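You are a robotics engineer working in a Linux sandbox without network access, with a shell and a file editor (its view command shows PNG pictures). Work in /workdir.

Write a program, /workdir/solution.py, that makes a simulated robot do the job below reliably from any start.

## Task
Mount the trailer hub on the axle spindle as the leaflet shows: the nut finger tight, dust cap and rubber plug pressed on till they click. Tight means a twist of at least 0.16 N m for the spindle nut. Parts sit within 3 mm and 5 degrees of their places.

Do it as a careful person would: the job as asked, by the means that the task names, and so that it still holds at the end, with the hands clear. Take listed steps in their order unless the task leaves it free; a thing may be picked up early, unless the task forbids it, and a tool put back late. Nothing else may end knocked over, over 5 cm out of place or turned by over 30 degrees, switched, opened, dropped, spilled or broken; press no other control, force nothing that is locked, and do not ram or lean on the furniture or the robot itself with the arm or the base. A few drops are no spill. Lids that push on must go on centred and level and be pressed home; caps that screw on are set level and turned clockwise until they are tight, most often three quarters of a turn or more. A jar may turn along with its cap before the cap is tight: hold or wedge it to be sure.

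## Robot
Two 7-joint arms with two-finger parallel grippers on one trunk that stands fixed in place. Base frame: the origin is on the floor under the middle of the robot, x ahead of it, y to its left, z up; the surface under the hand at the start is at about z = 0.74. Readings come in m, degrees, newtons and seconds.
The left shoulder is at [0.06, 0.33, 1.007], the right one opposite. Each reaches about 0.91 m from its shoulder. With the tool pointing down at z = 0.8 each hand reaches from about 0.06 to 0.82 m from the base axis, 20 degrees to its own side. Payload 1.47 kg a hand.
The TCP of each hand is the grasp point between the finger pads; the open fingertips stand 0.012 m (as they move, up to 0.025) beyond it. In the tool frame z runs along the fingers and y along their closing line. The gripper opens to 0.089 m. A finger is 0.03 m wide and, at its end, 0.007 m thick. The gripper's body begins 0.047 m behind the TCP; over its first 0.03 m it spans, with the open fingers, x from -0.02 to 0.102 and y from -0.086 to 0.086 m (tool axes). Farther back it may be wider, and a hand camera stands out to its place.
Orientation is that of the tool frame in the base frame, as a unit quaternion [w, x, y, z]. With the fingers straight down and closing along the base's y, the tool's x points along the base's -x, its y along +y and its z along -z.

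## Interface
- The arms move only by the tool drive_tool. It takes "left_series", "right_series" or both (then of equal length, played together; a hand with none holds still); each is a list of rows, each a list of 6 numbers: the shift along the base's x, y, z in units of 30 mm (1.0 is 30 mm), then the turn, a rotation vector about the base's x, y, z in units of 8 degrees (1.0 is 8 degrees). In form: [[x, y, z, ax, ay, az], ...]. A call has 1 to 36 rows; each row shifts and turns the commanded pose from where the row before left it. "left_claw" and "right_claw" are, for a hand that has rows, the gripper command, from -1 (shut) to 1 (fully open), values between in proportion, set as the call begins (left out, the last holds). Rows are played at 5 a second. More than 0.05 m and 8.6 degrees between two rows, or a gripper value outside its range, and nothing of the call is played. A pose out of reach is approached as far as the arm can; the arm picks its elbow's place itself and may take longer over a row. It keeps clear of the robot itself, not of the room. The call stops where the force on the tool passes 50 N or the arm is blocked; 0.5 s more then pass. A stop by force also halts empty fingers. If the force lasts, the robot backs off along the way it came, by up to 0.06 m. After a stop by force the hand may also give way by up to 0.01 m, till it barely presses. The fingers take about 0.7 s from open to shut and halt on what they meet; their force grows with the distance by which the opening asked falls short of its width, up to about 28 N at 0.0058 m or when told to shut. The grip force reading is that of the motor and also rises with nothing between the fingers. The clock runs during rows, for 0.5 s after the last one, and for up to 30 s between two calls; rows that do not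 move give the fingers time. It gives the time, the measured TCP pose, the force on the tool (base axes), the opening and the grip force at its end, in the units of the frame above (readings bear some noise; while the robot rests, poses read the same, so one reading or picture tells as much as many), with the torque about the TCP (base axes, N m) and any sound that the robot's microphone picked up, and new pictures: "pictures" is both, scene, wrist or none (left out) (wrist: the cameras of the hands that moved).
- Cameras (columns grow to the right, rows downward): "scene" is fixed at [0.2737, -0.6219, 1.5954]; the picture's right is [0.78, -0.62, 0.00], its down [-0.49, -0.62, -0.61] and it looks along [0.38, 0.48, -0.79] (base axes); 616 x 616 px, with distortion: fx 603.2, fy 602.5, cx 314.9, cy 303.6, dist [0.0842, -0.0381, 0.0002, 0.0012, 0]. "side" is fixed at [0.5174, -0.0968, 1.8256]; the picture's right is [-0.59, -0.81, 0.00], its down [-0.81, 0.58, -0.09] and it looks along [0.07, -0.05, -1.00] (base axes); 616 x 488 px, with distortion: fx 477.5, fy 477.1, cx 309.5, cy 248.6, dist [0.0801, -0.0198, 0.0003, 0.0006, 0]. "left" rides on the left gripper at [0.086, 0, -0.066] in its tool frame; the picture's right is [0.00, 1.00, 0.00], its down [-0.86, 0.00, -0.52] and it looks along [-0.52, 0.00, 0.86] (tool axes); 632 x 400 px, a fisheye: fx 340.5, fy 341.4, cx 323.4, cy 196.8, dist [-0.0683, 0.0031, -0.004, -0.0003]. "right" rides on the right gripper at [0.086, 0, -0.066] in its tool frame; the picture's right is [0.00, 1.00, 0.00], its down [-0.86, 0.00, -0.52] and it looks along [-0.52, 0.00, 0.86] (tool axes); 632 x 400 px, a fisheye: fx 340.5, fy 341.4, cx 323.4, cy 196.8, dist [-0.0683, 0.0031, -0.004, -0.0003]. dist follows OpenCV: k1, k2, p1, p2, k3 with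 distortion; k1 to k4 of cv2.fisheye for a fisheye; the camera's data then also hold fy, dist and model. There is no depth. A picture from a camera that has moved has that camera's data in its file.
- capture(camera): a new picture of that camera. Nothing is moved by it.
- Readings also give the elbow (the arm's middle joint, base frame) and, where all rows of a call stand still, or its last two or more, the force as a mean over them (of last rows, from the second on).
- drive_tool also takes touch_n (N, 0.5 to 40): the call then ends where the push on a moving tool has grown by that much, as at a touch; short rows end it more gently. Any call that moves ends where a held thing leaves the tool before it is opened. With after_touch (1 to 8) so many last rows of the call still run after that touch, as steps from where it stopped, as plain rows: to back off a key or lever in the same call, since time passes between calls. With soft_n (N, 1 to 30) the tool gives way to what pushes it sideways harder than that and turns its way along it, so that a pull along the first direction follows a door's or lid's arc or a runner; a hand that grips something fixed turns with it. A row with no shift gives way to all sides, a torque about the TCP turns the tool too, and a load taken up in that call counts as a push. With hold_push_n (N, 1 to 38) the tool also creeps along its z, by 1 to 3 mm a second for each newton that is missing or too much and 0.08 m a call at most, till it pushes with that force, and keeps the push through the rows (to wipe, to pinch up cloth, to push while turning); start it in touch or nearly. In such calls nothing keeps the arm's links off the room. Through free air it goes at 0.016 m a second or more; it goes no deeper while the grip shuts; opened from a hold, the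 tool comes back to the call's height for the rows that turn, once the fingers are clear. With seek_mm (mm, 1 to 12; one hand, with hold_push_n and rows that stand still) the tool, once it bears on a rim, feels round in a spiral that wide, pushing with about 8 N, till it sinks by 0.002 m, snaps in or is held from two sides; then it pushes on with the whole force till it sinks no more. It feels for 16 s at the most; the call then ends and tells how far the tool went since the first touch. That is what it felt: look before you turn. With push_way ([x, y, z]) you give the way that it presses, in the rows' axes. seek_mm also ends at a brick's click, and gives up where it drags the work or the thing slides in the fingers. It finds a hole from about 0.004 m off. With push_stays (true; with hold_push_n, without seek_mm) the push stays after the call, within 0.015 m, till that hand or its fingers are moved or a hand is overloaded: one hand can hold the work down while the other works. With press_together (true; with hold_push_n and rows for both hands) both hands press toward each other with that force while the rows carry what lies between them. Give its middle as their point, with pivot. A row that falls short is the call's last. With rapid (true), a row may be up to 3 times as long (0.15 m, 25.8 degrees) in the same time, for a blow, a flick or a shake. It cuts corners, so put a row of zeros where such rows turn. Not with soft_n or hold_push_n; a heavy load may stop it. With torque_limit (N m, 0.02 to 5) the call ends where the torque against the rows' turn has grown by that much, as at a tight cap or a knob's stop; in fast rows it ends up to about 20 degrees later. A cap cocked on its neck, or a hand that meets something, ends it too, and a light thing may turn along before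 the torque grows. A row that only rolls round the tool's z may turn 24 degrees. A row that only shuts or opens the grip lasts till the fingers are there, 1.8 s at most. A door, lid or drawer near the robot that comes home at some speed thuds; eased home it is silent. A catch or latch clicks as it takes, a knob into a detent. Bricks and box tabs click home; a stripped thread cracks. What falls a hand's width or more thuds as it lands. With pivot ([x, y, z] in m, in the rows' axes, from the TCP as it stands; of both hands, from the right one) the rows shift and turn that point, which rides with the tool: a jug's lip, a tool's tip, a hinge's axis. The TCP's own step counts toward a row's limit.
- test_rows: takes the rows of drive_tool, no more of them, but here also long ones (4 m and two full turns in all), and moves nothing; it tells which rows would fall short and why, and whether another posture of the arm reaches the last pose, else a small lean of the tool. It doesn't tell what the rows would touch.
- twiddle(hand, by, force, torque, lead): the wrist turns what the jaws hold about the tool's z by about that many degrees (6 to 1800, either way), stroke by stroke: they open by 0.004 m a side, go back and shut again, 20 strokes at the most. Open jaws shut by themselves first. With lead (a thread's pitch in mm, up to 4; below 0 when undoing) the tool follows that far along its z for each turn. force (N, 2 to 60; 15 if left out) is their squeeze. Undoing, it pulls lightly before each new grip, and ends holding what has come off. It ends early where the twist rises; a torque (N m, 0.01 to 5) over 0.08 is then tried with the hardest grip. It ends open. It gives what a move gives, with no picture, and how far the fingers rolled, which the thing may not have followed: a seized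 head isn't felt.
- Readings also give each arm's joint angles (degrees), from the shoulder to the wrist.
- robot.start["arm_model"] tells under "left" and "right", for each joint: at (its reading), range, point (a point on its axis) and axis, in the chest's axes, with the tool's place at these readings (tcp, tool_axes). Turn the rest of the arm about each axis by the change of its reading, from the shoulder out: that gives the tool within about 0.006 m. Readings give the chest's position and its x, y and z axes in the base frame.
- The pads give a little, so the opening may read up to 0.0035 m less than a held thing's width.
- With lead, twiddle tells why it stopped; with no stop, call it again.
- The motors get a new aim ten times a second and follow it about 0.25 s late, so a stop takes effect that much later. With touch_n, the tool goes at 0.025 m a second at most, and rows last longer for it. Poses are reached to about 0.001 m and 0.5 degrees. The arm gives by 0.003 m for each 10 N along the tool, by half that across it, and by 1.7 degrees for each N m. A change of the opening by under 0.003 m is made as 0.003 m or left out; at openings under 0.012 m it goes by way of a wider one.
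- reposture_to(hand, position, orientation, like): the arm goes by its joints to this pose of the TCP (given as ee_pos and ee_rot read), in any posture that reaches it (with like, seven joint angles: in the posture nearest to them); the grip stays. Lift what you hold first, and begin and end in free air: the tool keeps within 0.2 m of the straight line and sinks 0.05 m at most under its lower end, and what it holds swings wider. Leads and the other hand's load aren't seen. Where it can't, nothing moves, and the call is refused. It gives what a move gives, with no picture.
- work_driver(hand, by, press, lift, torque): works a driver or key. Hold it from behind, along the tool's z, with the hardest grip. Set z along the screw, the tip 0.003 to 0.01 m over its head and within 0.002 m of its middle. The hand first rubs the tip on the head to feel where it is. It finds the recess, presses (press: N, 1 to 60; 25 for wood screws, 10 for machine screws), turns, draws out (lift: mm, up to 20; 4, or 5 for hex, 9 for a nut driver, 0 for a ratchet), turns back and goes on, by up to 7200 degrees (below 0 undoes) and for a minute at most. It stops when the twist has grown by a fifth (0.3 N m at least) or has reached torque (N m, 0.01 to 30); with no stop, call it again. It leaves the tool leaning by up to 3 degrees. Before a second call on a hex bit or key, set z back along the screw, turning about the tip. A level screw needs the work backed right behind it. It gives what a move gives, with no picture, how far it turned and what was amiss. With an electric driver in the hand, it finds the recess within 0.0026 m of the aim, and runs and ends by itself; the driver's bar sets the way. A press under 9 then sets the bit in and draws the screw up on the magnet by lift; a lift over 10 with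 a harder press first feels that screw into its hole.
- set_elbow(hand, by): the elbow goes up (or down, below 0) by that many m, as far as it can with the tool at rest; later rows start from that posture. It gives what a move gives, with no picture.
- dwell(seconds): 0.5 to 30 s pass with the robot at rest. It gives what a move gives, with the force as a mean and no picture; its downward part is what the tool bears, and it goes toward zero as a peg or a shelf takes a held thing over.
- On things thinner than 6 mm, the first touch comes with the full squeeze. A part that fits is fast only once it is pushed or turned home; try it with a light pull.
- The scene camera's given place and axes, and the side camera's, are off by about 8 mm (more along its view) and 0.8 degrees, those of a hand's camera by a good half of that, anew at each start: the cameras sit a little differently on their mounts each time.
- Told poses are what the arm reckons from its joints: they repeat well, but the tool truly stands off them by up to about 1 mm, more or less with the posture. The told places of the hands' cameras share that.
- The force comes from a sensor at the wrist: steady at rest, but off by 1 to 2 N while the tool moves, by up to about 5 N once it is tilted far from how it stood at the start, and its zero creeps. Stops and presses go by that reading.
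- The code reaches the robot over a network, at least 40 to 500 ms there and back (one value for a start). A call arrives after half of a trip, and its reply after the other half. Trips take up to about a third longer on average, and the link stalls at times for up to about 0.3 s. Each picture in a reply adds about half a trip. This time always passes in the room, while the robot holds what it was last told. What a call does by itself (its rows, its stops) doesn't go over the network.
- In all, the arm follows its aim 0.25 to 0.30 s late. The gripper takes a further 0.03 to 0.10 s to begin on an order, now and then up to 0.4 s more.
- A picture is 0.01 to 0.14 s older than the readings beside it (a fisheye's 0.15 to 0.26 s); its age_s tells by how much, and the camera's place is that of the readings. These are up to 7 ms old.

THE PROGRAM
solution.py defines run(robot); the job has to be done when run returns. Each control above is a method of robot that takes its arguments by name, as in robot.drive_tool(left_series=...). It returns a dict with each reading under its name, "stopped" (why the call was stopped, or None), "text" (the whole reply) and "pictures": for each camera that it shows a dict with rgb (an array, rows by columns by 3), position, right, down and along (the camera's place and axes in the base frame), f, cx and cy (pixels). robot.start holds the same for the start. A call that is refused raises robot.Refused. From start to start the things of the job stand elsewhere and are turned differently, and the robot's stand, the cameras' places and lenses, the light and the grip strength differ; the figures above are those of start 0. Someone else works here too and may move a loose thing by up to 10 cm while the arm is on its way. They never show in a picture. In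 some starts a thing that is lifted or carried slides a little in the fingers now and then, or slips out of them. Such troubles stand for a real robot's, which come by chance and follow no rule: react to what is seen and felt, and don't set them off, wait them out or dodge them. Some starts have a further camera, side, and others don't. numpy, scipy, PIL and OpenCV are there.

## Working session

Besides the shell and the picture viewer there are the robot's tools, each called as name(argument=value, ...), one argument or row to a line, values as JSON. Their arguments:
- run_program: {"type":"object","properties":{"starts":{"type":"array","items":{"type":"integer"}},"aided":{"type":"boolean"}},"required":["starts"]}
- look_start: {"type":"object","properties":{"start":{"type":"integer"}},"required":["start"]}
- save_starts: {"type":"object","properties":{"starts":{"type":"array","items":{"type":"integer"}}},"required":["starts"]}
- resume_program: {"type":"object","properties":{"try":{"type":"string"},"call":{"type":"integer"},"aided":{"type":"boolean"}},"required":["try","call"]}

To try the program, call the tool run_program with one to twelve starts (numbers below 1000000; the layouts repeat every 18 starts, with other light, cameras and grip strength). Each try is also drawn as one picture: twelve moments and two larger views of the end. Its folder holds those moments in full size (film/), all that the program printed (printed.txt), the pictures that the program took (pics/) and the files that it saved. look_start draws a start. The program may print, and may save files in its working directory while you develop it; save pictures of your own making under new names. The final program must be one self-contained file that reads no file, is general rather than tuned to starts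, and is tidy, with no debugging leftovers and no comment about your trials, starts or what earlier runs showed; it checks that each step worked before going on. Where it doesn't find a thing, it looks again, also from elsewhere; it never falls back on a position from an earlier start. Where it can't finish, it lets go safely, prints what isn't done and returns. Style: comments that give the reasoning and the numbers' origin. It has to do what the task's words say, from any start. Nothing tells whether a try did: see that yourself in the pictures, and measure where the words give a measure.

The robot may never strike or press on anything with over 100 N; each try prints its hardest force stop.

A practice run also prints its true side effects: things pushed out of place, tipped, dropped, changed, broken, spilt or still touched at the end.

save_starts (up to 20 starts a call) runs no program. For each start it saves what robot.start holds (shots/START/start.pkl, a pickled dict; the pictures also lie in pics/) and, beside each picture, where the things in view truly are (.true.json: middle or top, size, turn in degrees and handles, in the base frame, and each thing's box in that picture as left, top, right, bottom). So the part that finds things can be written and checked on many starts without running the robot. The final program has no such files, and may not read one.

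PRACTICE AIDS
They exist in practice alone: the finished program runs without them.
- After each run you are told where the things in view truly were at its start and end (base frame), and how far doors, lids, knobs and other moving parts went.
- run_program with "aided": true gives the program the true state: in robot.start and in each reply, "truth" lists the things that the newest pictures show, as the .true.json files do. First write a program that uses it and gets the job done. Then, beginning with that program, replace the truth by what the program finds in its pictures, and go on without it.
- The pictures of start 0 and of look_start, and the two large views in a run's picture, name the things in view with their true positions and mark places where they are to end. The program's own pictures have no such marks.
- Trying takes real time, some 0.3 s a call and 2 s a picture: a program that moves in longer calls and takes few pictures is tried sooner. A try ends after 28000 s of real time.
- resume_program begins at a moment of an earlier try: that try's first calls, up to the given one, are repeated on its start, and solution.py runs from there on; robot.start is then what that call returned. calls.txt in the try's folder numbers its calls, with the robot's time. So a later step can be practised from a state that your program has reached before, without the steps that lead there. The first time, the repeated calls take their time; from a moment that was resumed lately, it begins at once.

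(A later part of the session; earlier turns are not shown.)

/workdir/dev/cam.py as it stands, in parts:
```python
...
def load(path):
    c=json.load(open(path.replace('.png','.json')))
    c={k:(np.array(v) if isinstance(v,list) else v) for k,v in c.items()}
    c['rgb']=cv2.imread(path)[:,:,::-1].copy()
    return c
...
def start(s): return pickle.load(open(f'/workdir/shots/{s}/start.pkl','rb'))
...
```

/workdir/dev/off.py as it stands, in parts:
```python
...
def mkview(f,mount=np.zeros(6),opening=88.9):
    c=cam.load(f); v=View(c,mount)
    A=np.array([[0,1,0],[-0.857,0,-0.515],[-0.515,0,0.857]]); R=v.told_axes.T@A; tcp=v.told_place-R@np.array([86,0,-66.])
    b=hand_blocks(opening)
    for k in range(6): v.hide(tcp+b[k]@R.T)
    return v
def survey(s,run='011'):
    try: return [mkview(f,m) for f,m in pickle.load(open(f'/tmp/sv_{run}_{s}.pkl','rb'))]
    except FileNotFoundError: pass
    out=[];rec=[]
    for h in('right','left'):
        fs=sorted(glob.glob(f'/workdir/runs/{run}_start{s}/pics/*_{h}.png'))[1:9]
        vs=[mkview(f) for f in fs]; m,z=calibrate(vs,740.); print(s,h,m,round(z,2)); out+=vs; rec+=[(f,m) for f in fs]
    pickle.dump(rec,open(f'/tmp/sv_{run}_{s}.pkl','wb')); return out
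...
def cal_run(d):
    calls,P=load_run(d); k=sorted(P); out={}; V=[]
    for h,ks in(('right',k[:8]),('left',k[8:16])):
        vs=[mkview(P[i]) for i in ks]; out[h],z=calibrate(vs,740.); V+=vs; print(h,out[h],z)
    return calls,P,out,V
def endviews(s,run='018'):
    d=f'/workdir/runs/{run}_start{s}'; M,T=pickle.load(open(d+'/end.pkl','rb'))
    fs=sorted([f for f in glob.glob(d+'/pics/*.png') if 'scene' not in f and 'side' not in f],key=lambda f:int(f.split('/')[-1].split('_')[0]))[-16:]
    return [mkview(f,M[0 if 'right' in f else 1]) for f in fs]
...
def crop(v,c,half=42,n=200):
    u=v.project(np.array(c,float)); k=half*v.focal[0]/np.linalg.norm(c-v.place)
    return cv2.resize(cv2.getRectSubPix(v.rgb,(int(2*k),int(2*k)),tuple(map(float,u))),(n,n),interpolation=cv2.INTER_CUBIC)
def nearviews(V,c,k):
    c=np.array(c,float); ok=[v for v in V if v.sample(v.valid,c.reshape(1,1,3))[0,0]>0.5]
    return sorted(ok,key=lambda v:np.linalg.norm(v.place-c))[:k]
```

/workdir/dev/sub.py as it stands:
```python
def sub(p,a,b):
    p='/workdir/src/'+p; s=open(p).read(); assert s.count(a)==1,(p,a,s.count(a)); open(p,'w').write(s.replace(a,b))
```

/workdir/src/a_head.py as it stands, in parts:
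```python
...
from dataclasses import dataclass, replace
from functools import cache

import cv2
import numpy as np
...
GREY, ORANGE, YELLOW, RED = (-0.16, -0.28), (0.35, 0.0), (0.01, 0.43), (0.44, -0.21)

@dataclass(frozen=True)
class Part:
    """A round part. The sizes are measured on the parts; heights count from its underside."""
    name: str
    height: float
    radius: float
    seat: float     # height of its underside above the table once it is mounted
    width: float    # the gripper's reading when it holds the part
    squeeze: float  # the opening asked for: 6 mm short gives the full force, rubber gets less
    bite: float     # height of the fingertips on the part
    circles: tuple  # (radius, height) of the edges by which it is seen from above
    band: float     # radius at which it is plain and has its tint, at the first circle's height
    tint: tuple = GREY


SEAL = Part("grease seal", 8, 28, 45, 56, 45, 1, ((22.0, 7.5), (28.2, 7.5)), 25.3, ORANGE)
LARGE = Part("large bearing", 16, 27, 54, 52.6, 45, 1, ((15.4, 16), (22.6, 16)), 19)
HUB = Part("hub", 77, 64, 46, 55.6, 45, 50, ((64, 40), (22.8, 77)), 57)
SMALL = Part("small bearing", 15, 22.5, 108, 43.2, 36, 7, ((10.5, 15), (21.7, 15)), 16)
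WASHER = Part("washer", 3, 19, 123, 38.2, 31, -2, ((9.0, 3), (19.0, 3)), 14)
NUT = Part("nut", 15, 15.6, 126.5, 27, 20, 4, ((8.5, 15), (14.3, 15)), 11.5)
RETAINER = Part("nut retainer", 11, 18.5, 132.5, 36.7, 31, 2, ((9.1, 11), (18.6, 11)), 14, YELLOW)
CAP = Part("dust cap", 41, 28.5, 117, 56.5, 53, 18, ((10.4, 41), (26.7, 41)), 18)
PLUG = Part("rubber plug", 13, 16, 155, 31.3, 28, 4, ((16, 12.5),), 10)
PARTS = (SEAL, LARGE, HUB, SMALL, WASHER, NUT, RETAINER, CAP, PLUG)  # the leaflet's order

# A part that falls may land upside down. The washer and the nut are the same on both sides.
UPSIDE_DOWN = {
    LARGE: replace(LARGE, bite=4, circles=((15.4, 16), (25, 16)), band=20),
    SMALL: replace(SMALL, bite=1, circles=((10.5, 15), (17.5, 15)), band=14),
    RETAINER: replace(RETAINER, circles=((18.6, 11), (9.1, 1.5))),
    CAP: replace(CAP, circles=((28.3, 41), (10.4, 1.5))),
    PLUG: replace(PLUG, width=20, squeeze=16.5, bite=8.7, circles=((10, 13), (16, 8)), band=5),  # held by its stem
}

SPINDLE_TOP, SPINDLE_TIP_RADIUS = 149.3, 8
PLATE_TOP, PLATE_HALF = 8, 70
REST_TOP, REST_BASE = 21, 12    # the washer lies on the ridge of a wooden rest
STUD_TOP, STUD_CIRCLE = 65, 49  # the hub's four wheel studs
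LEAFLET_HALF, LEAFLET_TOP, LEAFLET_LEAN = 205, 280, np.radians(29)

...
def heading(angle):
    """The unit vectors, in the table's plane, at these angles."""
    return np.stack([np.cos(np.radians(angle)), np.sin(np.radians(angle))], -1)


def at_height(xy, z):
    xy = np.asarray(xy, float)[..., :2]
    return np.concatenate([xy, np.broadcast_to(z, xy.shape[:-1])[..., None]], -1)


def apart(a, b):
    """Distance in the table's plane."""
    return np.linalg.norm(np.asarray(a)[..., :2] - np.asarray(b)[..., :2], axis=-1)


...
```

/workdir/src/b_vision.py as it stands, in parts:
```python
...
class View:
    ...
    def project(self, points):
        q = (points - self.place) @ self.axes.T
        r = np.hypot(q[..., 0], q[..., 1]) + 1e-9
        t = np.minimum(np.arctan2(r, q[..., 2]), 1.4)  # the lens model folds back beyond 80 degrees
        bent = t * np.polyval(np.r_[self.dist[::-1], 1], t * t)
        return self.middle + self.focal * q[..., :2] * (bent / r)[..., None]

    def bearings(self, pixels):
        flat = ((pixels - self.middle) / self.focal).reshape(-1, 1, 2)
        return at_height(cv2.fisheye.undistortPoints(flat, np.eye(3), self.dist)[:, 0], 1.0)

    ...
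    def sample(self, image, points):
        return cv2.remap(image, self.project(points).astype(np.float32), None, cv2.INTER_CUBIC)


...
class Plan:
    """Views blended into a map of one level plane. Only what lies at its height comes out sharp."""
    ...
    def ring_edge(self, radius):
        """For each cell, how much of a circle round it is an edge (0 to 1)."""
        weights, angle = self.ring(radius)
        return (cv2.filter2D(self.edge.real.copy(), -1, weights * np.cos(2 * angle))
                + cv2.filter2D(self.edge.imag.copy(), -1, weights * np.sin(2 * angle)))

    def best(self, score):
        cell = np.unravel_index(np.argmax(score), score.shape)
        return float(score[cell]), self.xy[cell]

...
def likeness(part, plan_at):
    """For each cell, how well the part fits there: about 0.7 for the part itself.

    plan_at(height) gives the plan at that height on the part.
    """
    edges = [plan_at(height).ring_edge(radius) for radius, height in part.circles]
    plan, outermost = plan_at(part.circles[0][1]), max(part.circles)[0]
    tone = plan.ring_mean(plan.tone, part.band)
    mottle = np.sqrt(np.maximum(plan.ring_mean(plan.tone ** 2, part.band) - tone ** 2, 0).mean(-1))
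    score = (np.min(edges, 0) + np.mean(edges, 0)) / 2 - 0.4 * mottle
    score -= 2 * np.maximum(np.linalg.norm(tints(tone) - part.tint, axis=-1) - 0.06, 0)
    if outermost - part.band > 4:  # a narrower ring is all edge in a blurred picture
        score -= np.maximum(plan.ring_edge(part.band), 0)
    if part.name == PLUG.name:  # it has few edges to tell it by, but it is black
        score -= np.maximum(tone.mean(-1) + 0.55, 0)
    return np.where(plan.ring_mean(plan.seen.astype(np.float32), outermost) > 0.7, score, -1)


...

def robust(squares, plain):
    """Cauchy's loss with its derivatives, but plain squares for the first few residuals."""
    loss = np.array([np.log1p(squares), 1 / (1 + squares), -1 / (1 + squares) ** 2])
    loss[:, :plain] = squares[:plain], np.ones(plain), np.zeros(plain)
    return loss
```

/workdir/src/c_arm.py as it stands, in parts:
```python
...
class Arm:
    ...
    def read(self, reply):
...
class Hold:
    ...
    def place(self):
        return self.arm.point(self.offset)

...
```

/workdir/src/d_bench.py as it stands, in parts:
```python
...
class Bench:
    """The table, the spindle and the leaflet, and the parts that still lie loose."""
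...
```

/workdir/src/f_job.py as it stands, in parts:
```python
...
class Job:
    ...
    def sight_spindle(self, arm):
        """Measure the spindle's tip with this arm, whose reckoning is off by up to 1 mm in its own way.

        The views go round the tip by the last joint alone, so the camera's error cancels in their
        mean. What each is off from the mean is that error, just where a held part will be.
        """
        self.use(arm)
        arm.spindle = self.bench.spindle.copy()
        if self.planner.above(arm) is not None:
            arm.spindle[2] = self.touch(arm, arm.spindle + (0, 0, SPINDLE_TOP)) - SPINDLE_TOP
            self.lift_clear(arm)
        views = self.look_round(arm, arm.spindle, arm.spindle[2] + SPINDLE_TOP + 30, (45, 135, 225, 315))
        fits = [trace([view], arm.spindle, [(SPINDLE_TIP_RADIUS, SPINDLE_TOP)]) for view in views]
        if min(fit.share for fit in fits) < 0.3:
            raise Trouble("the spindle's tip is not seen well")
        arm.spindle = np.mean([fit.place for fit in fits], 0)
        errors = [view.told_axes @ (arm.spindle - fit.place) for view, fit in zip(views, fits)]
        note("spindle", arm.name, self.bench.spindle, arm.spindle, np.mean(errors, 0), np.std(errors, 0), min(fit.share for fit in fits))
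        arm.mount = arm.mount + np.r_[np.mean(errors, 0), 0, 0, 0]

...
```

View /workdir/v/a.png

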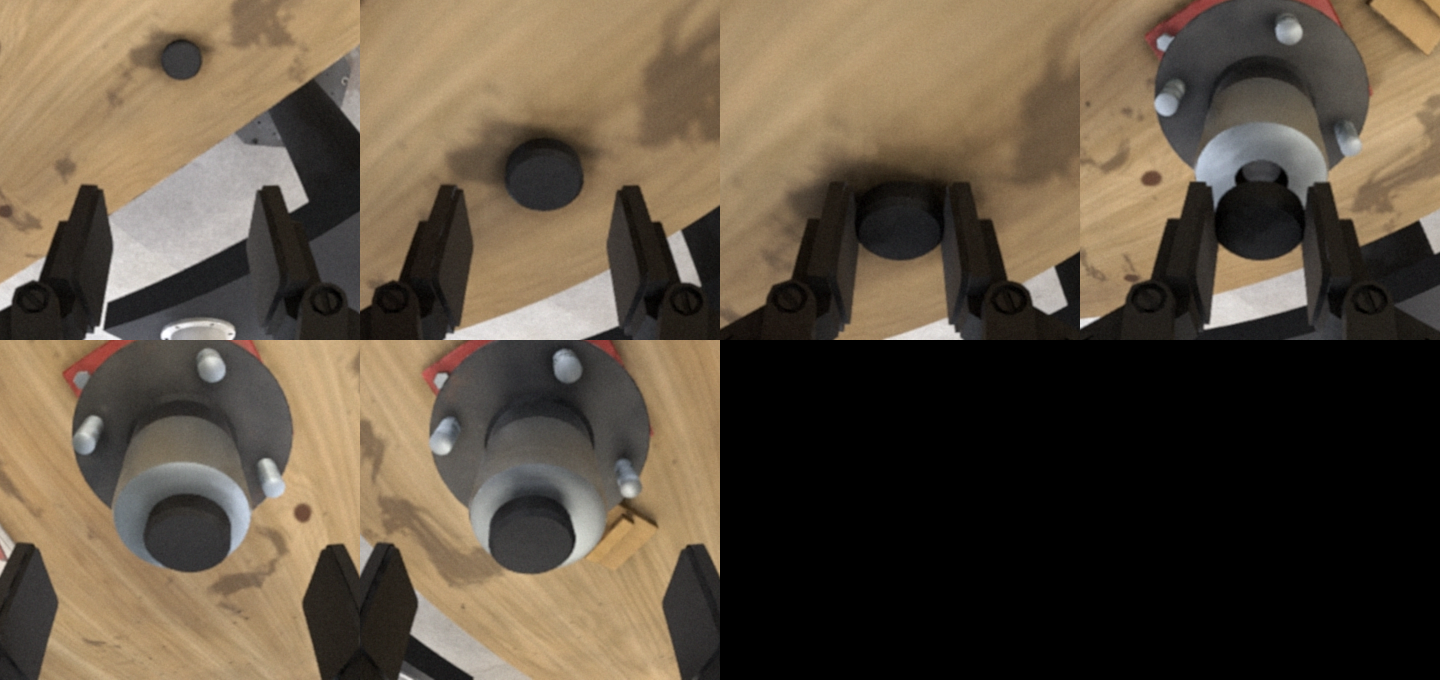

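```bash
cd /workdir; cat > /tmp/a.py <<'E'
note=lambda *a:0
exec(open('/workdir/dev/off.py').read())
rows=[]
for s,c in ((128,(679,103,746)),(128,(684,-131,760)),(129,(456,-253,744)),(130,(482,-36,748)),(132,(566,-227,745))):
    V=endviews(s); rows.append(np.hstack([crop(v,np.array(c,float),40,230) for v in nearviews(V,c,6)]))
cv2.imwrite('v/a.png',np.vstack(rows)[...,::-1])
E
python3 /tmp/a.py
cat > /tmp/b.py <<'E'
import pickle,numpy as np
np.set_printoptions(precision=0,suppress=True,linewidth=200)
last=None
for n,nm,who,kw,r in pickle.load(open('/workdir/runs/019_start131/calls.pkl','rb')):
    if nm=='capture': continue
    j=np.array(r['left_joint angles'])
    if last is None or abs(j-last)[:6].max()>12:
        print(n,who[2:4],1000*np.array(r['left_ee_pos']),j,1000*np.array(r['left_elbow'])); last=j
print(r.keys())
E
python3 /tmp/b.py; python3 -c "
import pickle;s=pickle.load(open('/workdir/shots/0/start.pkl','rb'));print(s['arm_model']['left']['range'],s['arm_model']['right']['range'])"
```

```text
1 ['move', 'park'] [ 339.  440. 1041.] [-10. -36.  -9. 136.  -5.  80.   5.] [ -68.  316. 1275.]
19 ['move', 'sweep'] [ 421.  200. 1000.] [  42.  -19.  -20.  129.   -7.   69. -130.] [  37.  375. 1300.]
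21 ['move', 'sweep'] [500. 250. 980.] [ 32.  -5. -21. 120.  -2.  64. -78.] [  88.  334. 1303.]
23 ['move', 'sweep'] [360. 480. 980.] [ -8. -48. -25. 159.  -8.  45. -27.] [-128.  328. 1238.]
25 ['move', 'sweep'] [620. 480. 980.] [ 11.   7. -29. 116.  18.  35. -30.] [ 143.  339. 1293.]
27 ['move', 'sweep'] [619. 120. 980.] [ 32.   8. -11. 114.  -7.  33.  16.] [ 145.  288. 1289.]
29 ['move', 'sweep'] [380. 140. 980.] [ 38. -37.  -5. 156. -14.  38.  21.] [ -44.  417. 1272.]
31 ['move', 'sweep'] [550. 281. 960.] [ 27.  16. -25.  98.   7.  80.  -0.] [ 181.  293. 1277.]
33 ['move', 'sweep'] [499. 349. 980.] [ 26.  -7. -27. 122.  -4.  65.  93.] [  81.  346. 1303.]
35 ['move', 'touch'] [ 509. -130.  928.] [47. 36. -1. 72.  1. 71. -0.] [ 210.  174. 1211.]
42 ['move', 'look_round'] [ 508. -131.  919.] [ 60.  39. -22.  72.  15.  72. 127.] [ 187.  147. 1204.]
44 ['move', 'look_round'] [ 508. -131.  920.] [52. 37. -8. 73.  5. 70. 42.] [ 202.  164. 1209.]
46 ['move', 'look_round'] [ 508. -131.  920.] [ 40.  37.   8.  73.  -5.  70. -42.] [ 221.  184. 1210.]
48 ['move', 'look_round'] [ 509. -131.  919.] [  31.   39.   22.   72.  -15.   71. -127.] [ 239.  198. 1205.]
51 ['move', 'park'] [ 341.  439. 1040.] [-17. -35.  -3. 136.  -2.  79.   2.] [ -61.  295. 1276.]
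123 ['move', 'approach'] [604. 120. 977.] [  7.  23.  18.  86.  -7.  72. -12.] [ 217.  295. 1258.]
125 ['move', 'pick'] [604. 122. 857.] [  7.  29.  16.  98. -10.  55. -11.] [ 242.  292. 1240.]
137 ['move', 'carry'] [547. -34. 976.] [ 18.  29.  25.  78. -12.  75. -26.] [ 229.  250. 1239.]
138 ['move', 'carry'] [ 510. -131.  977.] [ 29.  39.  28.  64. -17.  81. -36.] [ 242.  202. 1204.]
144 ['lower', 'put_on'] [ 510. -132.  865.] [ 27.  42.  27.  77. -19.  64. -34.] [ 256.  203. 1192.]
155 ['move', 'look_round'] [ 510. -130.  928.] [44. 37.  3. 71. -1. 72. 91.] [ 217.  177. 1209.]
157 ['move', 'park'] [ 340.  440. 1040.] [ 15. -41. -27. 136. -17.  82.  18.] [ -83.  393. 1260.]
213 ['move', 'approach'] [438. 309. 932.] [ 30. -17. -26. 138.  -9.  57.   8.] [  37.  370. 1301.]
215 ['move', 'pick'] [438. 310. 797.] [ 31.   2. -28. 148.   1.  31.  -1.] [ 120.  323. 1299.]
228 ['move', 'rise'] [437. 310. 929.] [ 28. -17. -24. 139.  -8.  56.   7.] [  37.  367. 1301.]
229 ['move', 'sweep'] [ 420.  199. 1000.] [  60.  -22.  -35.  129.  -13.   70. -123.] [  50.  407. 1294.]
231 ['move', 'sweep'] [500. 250. 980.] [ 48.  -6. -37. 120.  -4.  65. -77.] [  92.  342. 1303.]
233 ['move', 'sweep'] [359. 480. 979.] [  1. -52. -34. 159. -19.  47. -19.] [-144.  363. 1221.]
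235 ['move', 'sweep'] [620. 480. 980.] [ 28.   8. -46. 117.  22.  36. -32.] [ 145.  328. 1292.]
237 ['move', 'sweep'] [620. 120. 980.] [ 53.  10. -33. 113.   2.  34.  10.] [ 140.  271. 1287.]
239 ['move', 'sweep'] [380. 141. 980.] [ 52. -40. -19. 156. -28.  40.  32.] [ -18.  457. 1265.]
241 ['move', 'sweep'] [550. 280. 960.] [ 46.  20. -48.  98.  14.  81.  -6.] [ 181.  260. 1270.]
243 ['move', 'sweep'] [499. 350. 980.] [ 53. -11. -53. 122.  -9.  65.  97.] [  80.  373. 1301.]
245 ['move', 'approach'] [439. 310. 931.] [ 66. -29. -58. 137. -28.  62.  24.] [  52.  456. 1277.]
247 ['move', 'pick'] [438. 310. 798.] [100. -12. -99. 147. -22.  33.  17.] [ 123.  387. 1292.]
254 ['lower', 'pick'] [438. 310. 768.] [ 115.  -17. -116.  146.  -33.   30.   25.] [ 149.  408. 1280.]
257 ['move', 'carry'] [438. 310. 824.] [ 80. -12. -78. 146. -19.  38.  15.] [ 102.  388. 1296.]
258 ['move', 'carry'] [491. -18. 824.] [ 169.  -43. -120.  105.  -44.   58.   29.] [ 285.  328. 1202.]
259 ['move', 'carry'] [492. -18. 933.] [ 166.  -36. -112.   98.  -35.   71.   24.] [ 253.  330. 1233.]
260 ['move', 'carry'] [503. -86. 932.] [176. -66. -91.  79. -65.  94.  30.] [ 331.  298. 1127.]
266 ['move', 'carry'] [500.  30. 933.] [151. -63. -84. 101. -63.  90.  43.] [ 312.  410. 1144.]
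267 ['move', 'set_down'] [500.  29. 793.] [152. -72. -98. 108. -74.  78.  47.] [ 332.  416. 1093.]
270 ['move', 'rise'] [500.  29. 929.] [151. -64. -85. 101. -63.  90.  43.] [ 313.  410. 1142.]
275 ['move', 'pick'] [500.  29. 797.] [152. -72. -97. 108. -74.  78.  47.] [ 332.  416. 1093.]
285 ['move', 'carry'] [503. -17. 932.] [161. -64. -87.  93. -64.  91.  39.] [ 324.  367. 1139.]
286 ['move', 'carry'] [508. -84. 932.] [175. -67. -89.  79. -68.  94.  32.] [ 334.  301. 1120.]
292 ['move', 'carry'] [500.  28. 931.] [152. -66. -83. 100. -65.  93.  44.] [ 318.  408. 1132.]
293 ['move', 'set_down'] [500.  30. 793.] [152. -75. -95. 107. -77.  81.  47.] [ 335.  420. 1078.]
296 ['move', 'rise'] [500.  29. 929.] [151. -66. -83. 101. -65.  92.  44.] [ 317.  411. 1132.]
299 ['move', 'pick'] [500.  30. 797.] [152. -74. -96. 108. -76.  80.  48.] [ 334.  418. 1084.]
311 ['move', 'carry'] [504. -15. 932.] [161. -65. -86.  93. -65.  92.  39.] [ 327.  368. 1133.]
312 ['move', 'carry'] [508. -84. 932.] [176. -67. -90.  79. -67.  95.  31.] [ 333.  298. 1122.]
318 ['move', 'carry'] [500.  30. 932.] [151. -64. -84. 100. -63.  91.  43.] [ 314.  410. 1140.]
319 ['move', 'set_down'] [499.  30. 792.] [151. -73. -96. 108. -76.  79.  47.] [ 333.  419. 1086.]
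322 ['move', 'rise'] [500.  30. 928.] [151. -64. -84. 101. -64.  90.  44.] [ 314.  412. 1139.]
325 ['move', 'pick'] [500.  30. 798.] [152. -72. -96. 108. -75.  79.  47.] [ 332.  418. 1090.]
337 ['move', 'carry'] [503. -16. 932.] [160. -64. -87.  93. -64.  91.  39.] [ 325.  368. 1136.]
338 ['move', 'carry'] [509. -84. 933.] [176. -67. -90.  78. -67.  95.  31.] [ 333.  298. 1122.]
344 ['move', 'carry'] [500.  30. 933.] [151. -65. -83. 101. -65.  92.  44.] [ 316.  411. 1136.]
345 ['move', 'set_down'] [500.  30. 793.] [152. -75. -96. 108. -77.  80.  47.] [ 334.  419. 1080.]
348 ['move', 'rise'] [500.  30. 928.] [151. -66. -84. 101. -65.  91.  44.] [ 317.  412. 1134.]
354 ['settle', 'pick'] [500.  30. 794.] [152. -74. -96. 108. -76.  80.  48.] [ 334.  419. 1084.]
363 ['move', 'carry'] [503. -15. 932.] [160. -65. -86.  93. -65.  92.  39.] [ 327.  369. 1133.]
364 ['move', 'carry'] [507. -84. 932.] [175. -66. -91.  79. -66.  94.  31.] [ 331.  299. 1126.]
370 ['move', 'carry'] [500.  30. 932.] [151. -64. -84. 101. -63.  90.  43.] [ 314.  412. 1139.]
371 ['move', 'set_down'] [500.  30. 792.] [152. -72. -97. 108. -75.  78.  47.] [ 332.  417. 1091.]
374 ['move', 'rise'] [500.  31. 928.] [151. -64. -84. 101. -63.  90.  43.] [ 313.  411. 1140.]
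375 ['move', 'park'] [ 340.  439. 1040.] [ 73. -80. -44. 130. -50. 115.  59.] [  14.  611. 1095.]
dict_keys(['stopped', 'text', 'taken', 'truth'])
[[-175.0, 175.0], [-116.0, 118.0], [-175.0, 175.0], [-3.0, 181.0], [-175.0, 175.0], [-95.0, 178.0], [-175.0, 175.0]] [[-175.0, 175.0], [-116.0, 118.0], [-175.0, 175.0], [-3.0, 181.0], [-175.0, 175.0], [-95.0, 178.0], [-175.0, 175.0]]
```

View /workdir/v/a.png

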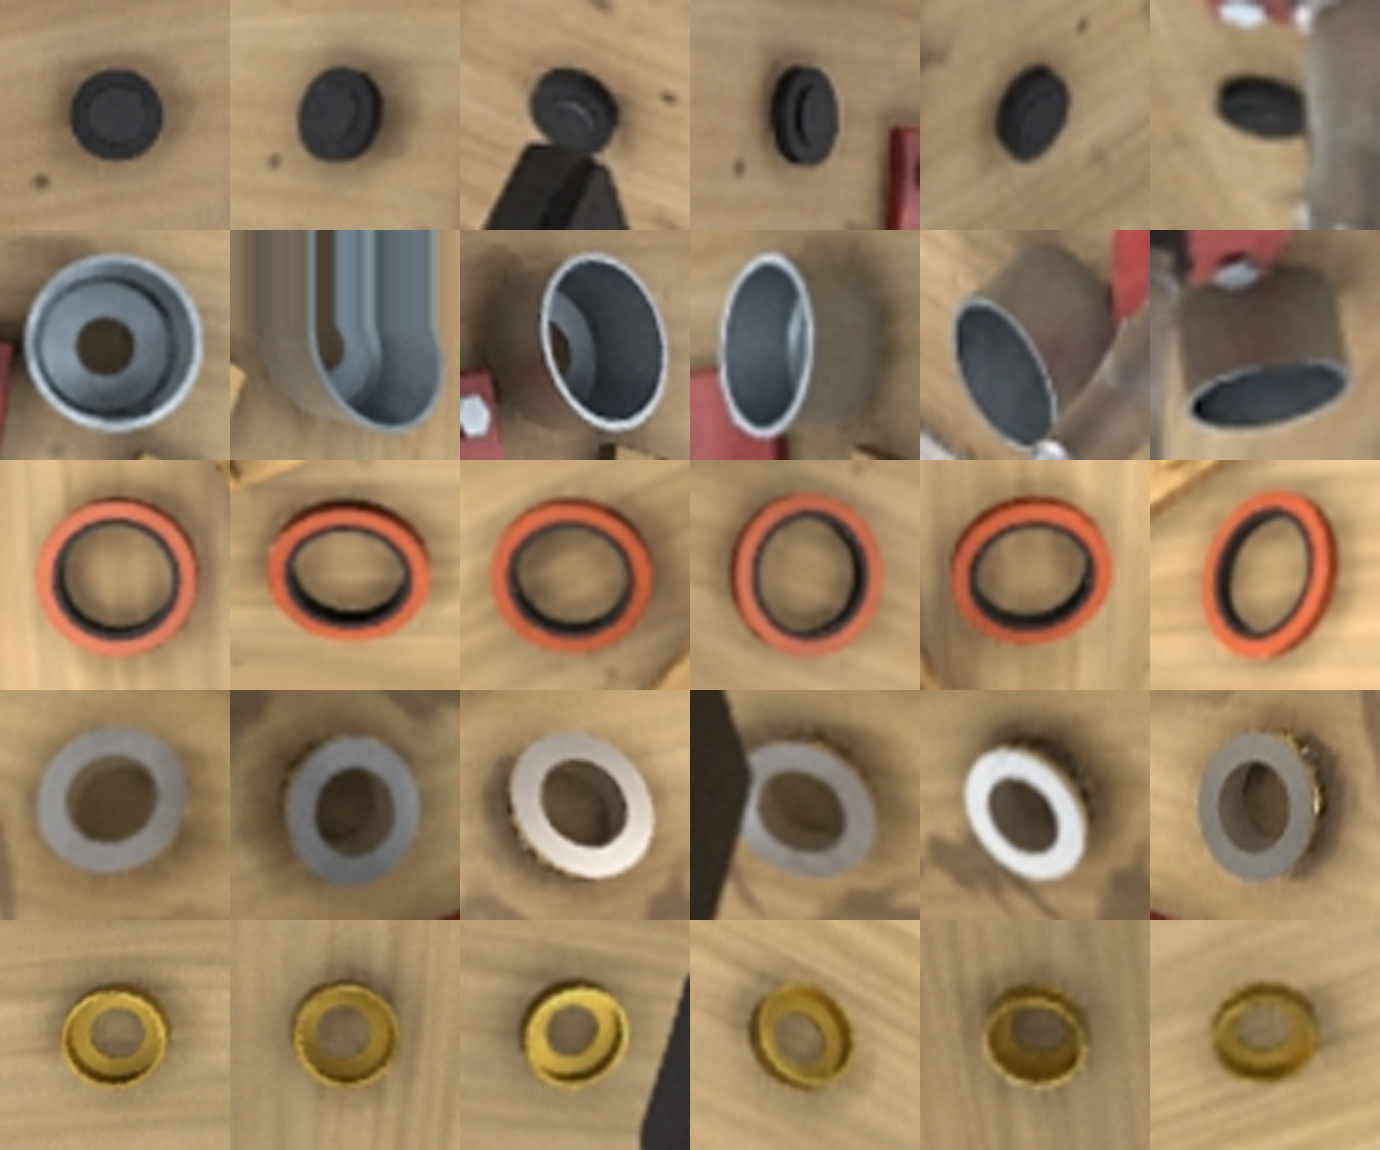

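```bash
cd /workdir; cp -r src src_v2; cat > /tmp/e.py <<'E'
import sys; sys.path[:0]=['/workdir/dev']
from sub import sub
sub('a_head.py','from functools import cache\n','from functools import cache\nfrom typing import NamedTuple\n')
sub('a_head.py','''@dataclass(frozen=True)
class Part:''','''class Edge(NamedTuple):
    """A round edge of a part. Black rubber shows only its outline: where its wall faces the
    camera, the edge is seen at the wall's foot, `wall` lower (below 0 for the wall of a bore)."""
    radius: float
    height: float
    wall: float = 0.0


@dataclass(frozen=True)
class Part:''')
s=open('/workdir/src/a_head.py').read()
a=s.index('SEAL = Part('); b=s.index('PARTS = (')
s=s[:a]+'''SEAL = Part("grease seal", 8, 28, 45, 56, 45, 1, (Edge(22.0, 7.5), Edge(28.2, 7.5)), 25.3, ORANGE)
LARGE = Part("large bearing", 16, 27, 54, 52.6, 45, 1, (Edge(15.4, 16), Edge(22.6, 16)), 19)
HUB = Part("hub", 77, 64, 46, 55.6, 45, 50, (Edge(64, 40), Edge(22.8, 77)), 57)
SMALL = Part("small bearing", 15, 22.5, 108, 43.2, 36, 7, (Edge(10.5, 15), Edge(21.7, 15)), 16)
WASHER = Part("washer", 3, 19, 123, 38.2, 31, -2, (Edge(9.0, 3), Edge(19.0, 3)), 14)
NUT = Part("nut", 15, 15.6, 126.5, 27, 20, 4, (Edge(8.5, 15), Edge(14.3, 15)), 11.5)
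RETAINER = Part("nut retainer", 11, 18.5, 132.5, 36.7, 31, 2, (Edge(9.1, 11), Edge(18.6, 11)), 14, YELLOW)
CAP = Part("dust cap", 41, 28.5, 117, 56.5, 53, 18, (Edge(10.4, 41), Edge(26.7, 41)), 18)
PLUG = Part("rubber plug", 13, 16, 155, 31.3, 28, 4, (Edge(16, 13, 9),), 10)
'''+s[b:]
a=s.index('UPSIDE_DOWN = {'); b=s.index('SPINDLE_TOP, ')
s=s[:a]+'''UPSIDE_DOWN = {
    LARGE: replace(LARGE, bite=4, edges=(Edge(15.4, 16), Edge(25, 16)), band=20),
    SMALL: replace(SMALL, bite=1, edges=(Edge(10.5, 15), Edge(17.5, 15)), band=14),
    RETAINER: replace(RETAINER, edges=(Edge(18.6, 11), Edge(9.1, 1.5))),
    CAP: replace(CAP, edges=(Edge(28.3, 41), Edge(10.4, 1.5))),
    PLUG: replace(PLUG, edges=(Edge(16, 9, 9),)),
}

'''+s[b:]
s=s.replace("circles: tuple  # (radius, height) of the edges by which it is seen from above","edges: tuple    # by which it is seen from above").replace("first circle's height","first edge's height")
open('/workdir/src/a_head.py','w').write(s)

s=open('/workdir/src/b_vision.py').read()
s=s.replace('''    edges = [plan_at(height).ring_edge(radius) for radius, height in part.circles]
    plan, outermost = plan_at(part.circles[0][1]), max(part.circles)[0]''','''    edges = [plan_at(edge.height).ring_edge(edge.radius) for edge in part.edges]
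    plan, outermost = plan_at(part.edges[0].height), max(part.edges).radius''')
a=s.index('@dataclass\nclass Fit'); b=s.index('def robust(')
s=s[:a]+'''@dataclass
class Fit:
    """Where a part's edges were found."""
    place: np.ndarray
    axis: np.ndarray
    edges: list    # with the radii as they appear: blur shifts an edge evenly all round
    share: float   # of the points on the edges, those that were seen where they belong

    def tilt(self):
        return np.degrees(np.arccos(self.axis[2]))


def trace(views, place, edges, sink=0.05, lean=0.05, blur=1.0, reach=6):
    """Refine a place to a fraction of a pixel from the edges round it.

    It may be off by `reach` sideways, by about `sink` in height and `lean` degrees in
    tilt, and the radii by about `blur`.
    """
    plans = [Plan(views, place, max(edges).radius + reach + 3, place[2] + edge.height, 0.5) for edge in edges]
    score = sum(plan.ring_edge(edge.radius) for plan, edge in zip(plans, edges))
    start = plans[0].best(score - 9.0 * (apart(plans[0].xy, place) > reach))[1]
    guess = first = np.r_[start, place[2], 0, 0, [edge.radius for edge in edges]]
    doubt = np.r_[9, 9, sink, lean, lean, [blur] * len(edges)]
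    spokes, offsets = heading(np.arange(0, 360, 6)), np.arange(-2.4, 2.5, 0.1)

    def frame(x):
        return Rotation.from_rotvec([x[3], x[4], 0], degrees=True).as_matrix()

    def misfit(x):
        gaps = []
        for view, rays, heights, k in marks:
            eye, rays = (view.place - x[:3]) @ frame(x), rays @ view.axes @ frame(x)
            gaps.append(apart(eye + rays * ((heights - eye[2]) / rays[:, 2])[:, None], (0, 0)) - x[5 + k])
        return np.concatenate([0.5 * (x - first) / doubt, *gaps])

    for _ in range(3):
        marks = []
        for view in views:
            for k, edge in enumerate(edges):
                facing = edge.wall * (spokes @ (view.place - guess[:3])[:2] - edge.radius) > 0
                heights = edge.height - abs(edge.wall) * facing
                points = guess[:3] + at_height((guess[5 + k] + offsets)[:, None, None] * spokes, heights) @ frame(guess).T
                strip = cv2.GaussianBlur(view.sample(view.rgb.astype(np.float32), points), (1, 0), 0.1, sigmaY=2.5)
                slope = np.linalg.norm(np.gradient(strip, 0.1, axis=0), axis=-1)
                step = np.argmax(slope * np.cos(offsets / 2.2)[:, None], 0), np.arange(len(spokes))
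                sure = (slope[step] > 6) & (abs(offsets[step[0]]) < 2) & (view.sample(view.valid, points)[step] > 0.5)
                if sure.any():
                    marks.append((view, view.bearings(view.project(points[step][sure])), heights[sure], k))
        fit = least_squares(misfit, guess, loss=lambda z: robust(z, len(first)), f_scale=0.25)
        guess = fit.x
    share = np.sum(abs(fit.fun[len(first):]) < 0.5) / (len(views) * len(edges) * len(spokes))
    return Fit(guess[:3], frame(guess)[:, 2], [edge._replace(radius=r) for r, edge in zip(guess[5:], edges)], share)


'''+s[b:]
open('/workdir/src/b_vision.py','w').write(s)
for f in ('c_arm.py','f_job.py'):
    s=open('/workdir/src/'+f).read().replace('circles','edges').replace('[(SPINDLE_TIP_RADIUS, SPINDLE_TOP)]','[Edge(SPINDLE_TIP_RADIUS, SPINDLE_TOP)]'); open('/workdir/src/'+f,'w').write(s)
E
python3 /tmp/e.py; ls runs | grep -E '^01[0-3]' | tr '\n' ' '; ls /tmp/sv_* | tr '\n' ' '; python3 -c "
import pickle
for s in (127,128,129,130,132,135):
    M,T=pickle.load(open(f'/workdir/runs/018_start{s}/end.pkl','rb'))
    print(s,[(t['name'].split()[-1][:4],[round(1000*x) for x in t['centre']],t.get('tilt')) for t in T if 'tilt' in t and t['tilt']>2])
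"; grep -h '"grease plug"' -A12 shots/0/pics/000_scene.true.json | tr -d ' \n' | cut -c1-400
```

```text
010_start0 011_start108 011_start109 011_start110 011_start111 011_start112 011_start113 011_start114 011_start115 011_start116 011_start117 011_start118 011_start119 012_start120 013_start120 /tmp/sv_011_108.pkl /tmp/sv_011_109.pkl /tmp/sv_011_110.pkl /tmp/sv_011_111.pkl /tmp/sv_011_112.pkl /tmp/sv_011_113.pkl /tmp/sv_011_114.pkl /tmp/sv_011_115.pkl /tmp/sv_011_116.pkl /tmp/sv_011_117.pkl /tmp/sv_011_118.pkl /tmp/sv_011_119.pkl 127 []
128 [('cap', [684, -131, 760], 180), ('plug', [679, 103, 746], 180)]
129 [('seal', [456, -253, 744], 180), ('cap', [575, -259, 760], 180)]
130 []
132 []
{"time_s":0.0,"things":[{"name":"greaseseal","centre":[0.552,-0.434,0.744],"size":[0.056,0.056,0.008],"yaw":-68.0,"tilt":0,"foot_top_z":[0.74,0.748],"box":[366,463,407,504]},{"name":"largebearing","centre":[0.412,-0.046,0.748],"size":[0.054,0.054,0.016],"yaw":-76.0,"tilt":0,"foot_top_z":[0.74,0.756],"box":[147,342,179,372]},{"name":"trailerhub","centre":[0.699,0.032,0.778],"size":[0.128,0.128,0.07Traceback (most recent call last):
  File "<string>", line 4, in <module>
    M,T=pickle.load(open(f'/workdir/runs/018_start{s}/end.pkl','rb'))
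                    ~~~~^^^^^^^^^^^^^^^^^^^^^^^^^^^^^^^^^^^^^^^^^^^^
FileNotFoundError: [Errno 2] No such file or directory: '/workdir/runs/018_start135/end.pkl'
```

```bash
cd /workdir; cat > /tmp/a.py <<'E'
note=lambda *a:0
exec(open('/workdir/dev/off.py').read())
import json
def truth(s): return {t['name']:1000*np.array(t['centre']) for t in json.load(open(f'/workdir/shots/{s%18}/pics/000_scene.true.json'))['things']}
def tr(run,s):
    import re
    return None
S=[]
for s in range(108,116):
    V=survey(s); b=Bench(V,740.); S.append((s,V,{p:l.place for p,l in b.loose.items()}))
pickle.dump([(s,{p.name:v for p,v in L.items()}) for s,V,L in S],open('/tmp/loose.pkl','wb'))
def show(tag,V,place,edges,**k):
    f=trace(nearviews(V,place+(0,0,10),7),place,edges,**k); return f'{tag} z{f.place[2]-740:5.2f} r{np.array([e.radius for e in f.edges])} s{f.share:.2f}'
for w in (7,9,10):
    print('plug wall',w,[show(s,V,L[PLUG],[Edge(16,13,w)],sink=3) for s,V,L in S[:5]])
    print('   flipped',show(128,endviews(128),np.array([679,103,740.]),[Edge(16,13,w)],sink=3))
for w in (-2,-4,-6):
    print('seal lip',w,[show(s,V,L[SEAL],[Edge(19,7,w)],sink=3) for s,V,L in S[:5]])
    print('   flipped',[show(s,endviews(s),np.array(c),[Edge(19,7,w)],sink=3) for s,c in ((129,(456,-253,740.)),)])
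for e in NUT.edges+(Edge(13.5,15),Edge(7,15)): print('nut',e,[show(s,V,L[NUT],[e],sink=3) for s,V,L in S[:5]])
rows=[np.hstack([crop(v,L[SEAL]+(0,0,4),36,230) for v in nearviews(V,L[SEAL],6)]) for s,V,L in S[:2]]
V=endviews(129); c=np.array((456,-253,744.)); rows.append(np.hstack([crop(v,c,36,230) for v in nearviews(V,c,6)]))
rows+=[np.hstack([crop(v,L[NUT]+(0,0,8),22,230) for v in nearviews(V,L[NUT],6)]) for s,V,L in S[:1]]
cv2.imwrite('v/a.png',np.vstack(rows)[...,::-1])
E
python3 /tmp/a.py
```

```text
plug wall 7 ['108 z-3.03 r[15.85] s0.72', '109 z-2.11 r[16.04] s0.71', '110 z-2.61 r[16.02] s0.68', '111 z-4.07 r[16.1] s0.74', '112 z-2.38 r[15.95] s0.93']
   flipped 128 z-3.32 r[15.93] s0.63
plug wall 9 ['108 z-2.07 r[15.44] s0.69', '109 z-1.26 r[15.62] s0.75', '110 z-1.89 r[15.53] s0.68', '111 z-3.33 r[15.76] s0.75', '112 z-1.52 r[15.58] s0.90']
   flipped 128 z-2.90 r[15.62] s0.64
plug wall 10 ['108 z-1.63 r[15.26] s0.66', '109 z-0.86 r[15.41] s0.68', '110 z-1.54 r[15.23] s0.69', '111 z-3.30 r[15.58] s0.68', '112 z-1.08 r[15.43] s0.83']
   flipped 128 z-2.54 r[15.4] s0.58
seal lip -2 ['108 z-1.41 r[20.13] s0.44', '109 z-2.35 r[18.15] s0.56', '110 z 0.65 r[20.19] s0.51', '111 z 1.65 r[20.08] s0.49', '112 z-3.04 r[18.56] s0.58']
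   flipped ['129 z-2.58 r[18.55] s0.65']
seal lip -4 ['108 z-1.27 r[18.64] s0.64', '109 z-1.34 r[18.57] s0.61', '110 z-0.31 r[18.39] s0.60', '111 z-1.79 r[18.74] s0.66', '112 z-1.23 r[18.65] s0.56']
   flipped ['129 z-1.40 r[18.84] s0.76']
seal lip -6 ['108 z-0.23 r[18.97] s0.73', '109 z-0.42 r[19.04] s0.63', '110 z 0.50 r[18.94] s0.71', '111 z-0.84 r[19.1] s0.69', '112 z-0.02 r[19.05] s0.66']
   flipped ['129 z-0.49 r[19.18] s0.85']
nut Edge(radius=8.5, height=15, wall=0.0) ['108 z-0.40 r[8.67] s0.67', '109 z-0.18 r[9.02] s0.83', '110 z-0.34 r[9.06] s0.79', '111 z 1.32 r[8.71] s0.66', '112 z 0.28 r[9.01] s0.88']
nut Edge(radius=14.3, height=15, wall=0.0) ['108 z-1.11 r[14.17] s0.56', '109 z-0.29 r[14.24] s0.57', '110 z-0.53 r[14.16] s0.52', '111 z 1.12 r[14.09] s0.54', '112 z 0.29 r[14.1] s0.63']
nut Edge(radius=13.5, height=15, wall=0.0) ['108 z-1.11 r[14.03] s0.54', '109 z-0.27 r[14.22] s0.56', '110 z-0.46 r[14.1] s0.52', '111 z 1.02 r[14.06] s0.55', '112 z 0.16 r[14.07] s0.63']
nut Edge(radius=7, height=15, wall=0.0) ['108 z-0.33 r[8.61] s0.66', '109 z-0.17 r[9.01] s0.82', '110 z-0.30 r[8.97] s0.77', '111 z 1.11 r[8.67] s0.64', '112 z 0.30 r[9.] s0.87']
```

View /workdir/v/a.png

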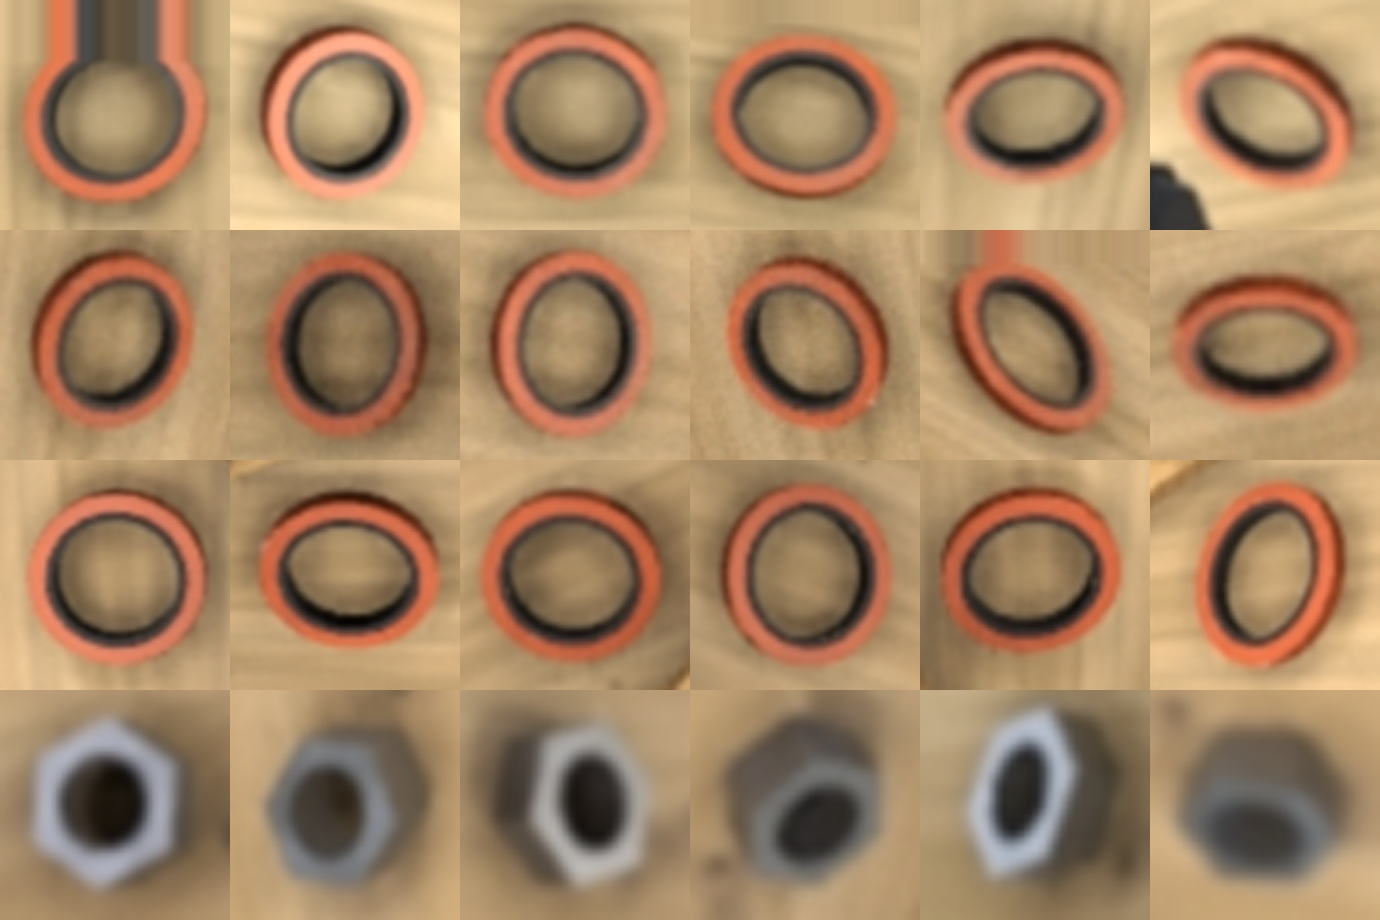

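```bash
cd /workdir; grep -h '"grease plug"' -A16 shots/0/pics/000_scene.true.json | tr -d ' \n' | grep -o '"greaseplug".\{130\}'; python3 - <<'E'
import json
for t in json.load(open('/workdir/shots/0/pics/000_scene.true.json'))['things']: print(t['name'],t.get('size'),t.get('foot_top_z'))
E
cat > /tmp/a.py <<'E'
note=lambda *a:0
exec(open('/workdir/dev/off.py').read())
calls,P,M,V=cal_run('runs/019_start127')
m=M['left']+np.r_[-0.24,-0.65,-0.39,0,0,0]
def boost(im): return np.clip((im.astype(float)/255)**0.8*600,0,255).astype(np.uint8)
W={k:mkview(P[k],m,o) for k,o in ((316,49.7),(318,49.7),(325,30.8),(330,31.3),(339,88.8),(341,88.8))}
cs={316:(436,56,746),318:(436,56,746),325:(435,56,747),330:(609,21,919),339:(607,21,903),341:(607,21,903)}
row=[boost(crop(W[k],np.array(cs[k],float),22,230)) for k in W]
E=endviews(128); c=np.array((679,103,746.)); row2=[boost(crop(v,c,22,230)) for v in nearviews(E,c,6)]
cv2.imwrite('v/a.png',np.vstack([np.hstack(row),np.hstack(row2)])[...,::-1])
for w in (5,6,7,8,9):
  for ks in ((316,318),(339,341)):
    f=trace([W[k] for k in ks],np.array(cs[ks[0]],float)-(0,0,6),[Edge(16,12,w)],sink=3,lean=0.05 if ks[0]<330 else 5); print(w,f.place,f.edges[0].radius.round(2),f.share,f.tilt().round(1))
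E
python3 /tmp/a.py
```

```text
"greaseplug","centre":[0.538,0.057,0.746],"size":[0.032,0.032,0.013],"yaw":-69.0,"tilt":0,"foot_top_z":[0.74,0.753],"box":[185,274,203,290]}]}
grease seal [0.056, 0.056, 0.008] [0.74, 0.748]
large bearing [0.054, 0.054, 0.016] [0.74, 0.756]
trailer hub [0.128, 0.128, 0.077] [0.74, 0.817]
small bearing [0.045, 0.045, 0.015] [0.74, 0.755]
thrust washer [0.038, 0.038, 0.003] [0.761, 0.764]
nut retainer [0.037, 0.037, 0.011] [0.74, 0.751]
spindle nut [0.027, 0.031, 0.015] [0.74, 0.755]
dust cap [0.057, 0.057, 0.041] [0.74, 0.781]
grease plug [0.032, 0.032, 0.013] [0.74, 0.753]
right [-3.59 -3.    2.74  0.51  0.09 -0.1 ] 740.4746887471596
left [ 1.15  2.02  6.19  0.48  0.27 -0.29] 740.1599207019498
5 [436.52  55.56 739.26] 16.28 0.8083333333333333 0.0
5 [606.61  21.59 895.63] 15.81 0.8583333333333333 7.7
6 [436.39  55.61 739.24] 16.2 0.9166666666666666 0.0
6 [606.66  21.84 895.17] 16.05 0.8583333333333333 5.7
7 [436.3   55.62 739.45] 16.03 0.9 0.0
7 [606.73  21.98 894.97] 16.18 1.0 5.7
8 [436.26  55.61 739.8 ] 15.82 0.9083333333333333 0.0
8 [606.77  21.97 895.31] 15.92 1.0 5.7
9 [436.2   55.7  739.97] 15.66 0.875 0.0
9 [606.85  21.95 895.68] 15.66 1.0 5.1
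```

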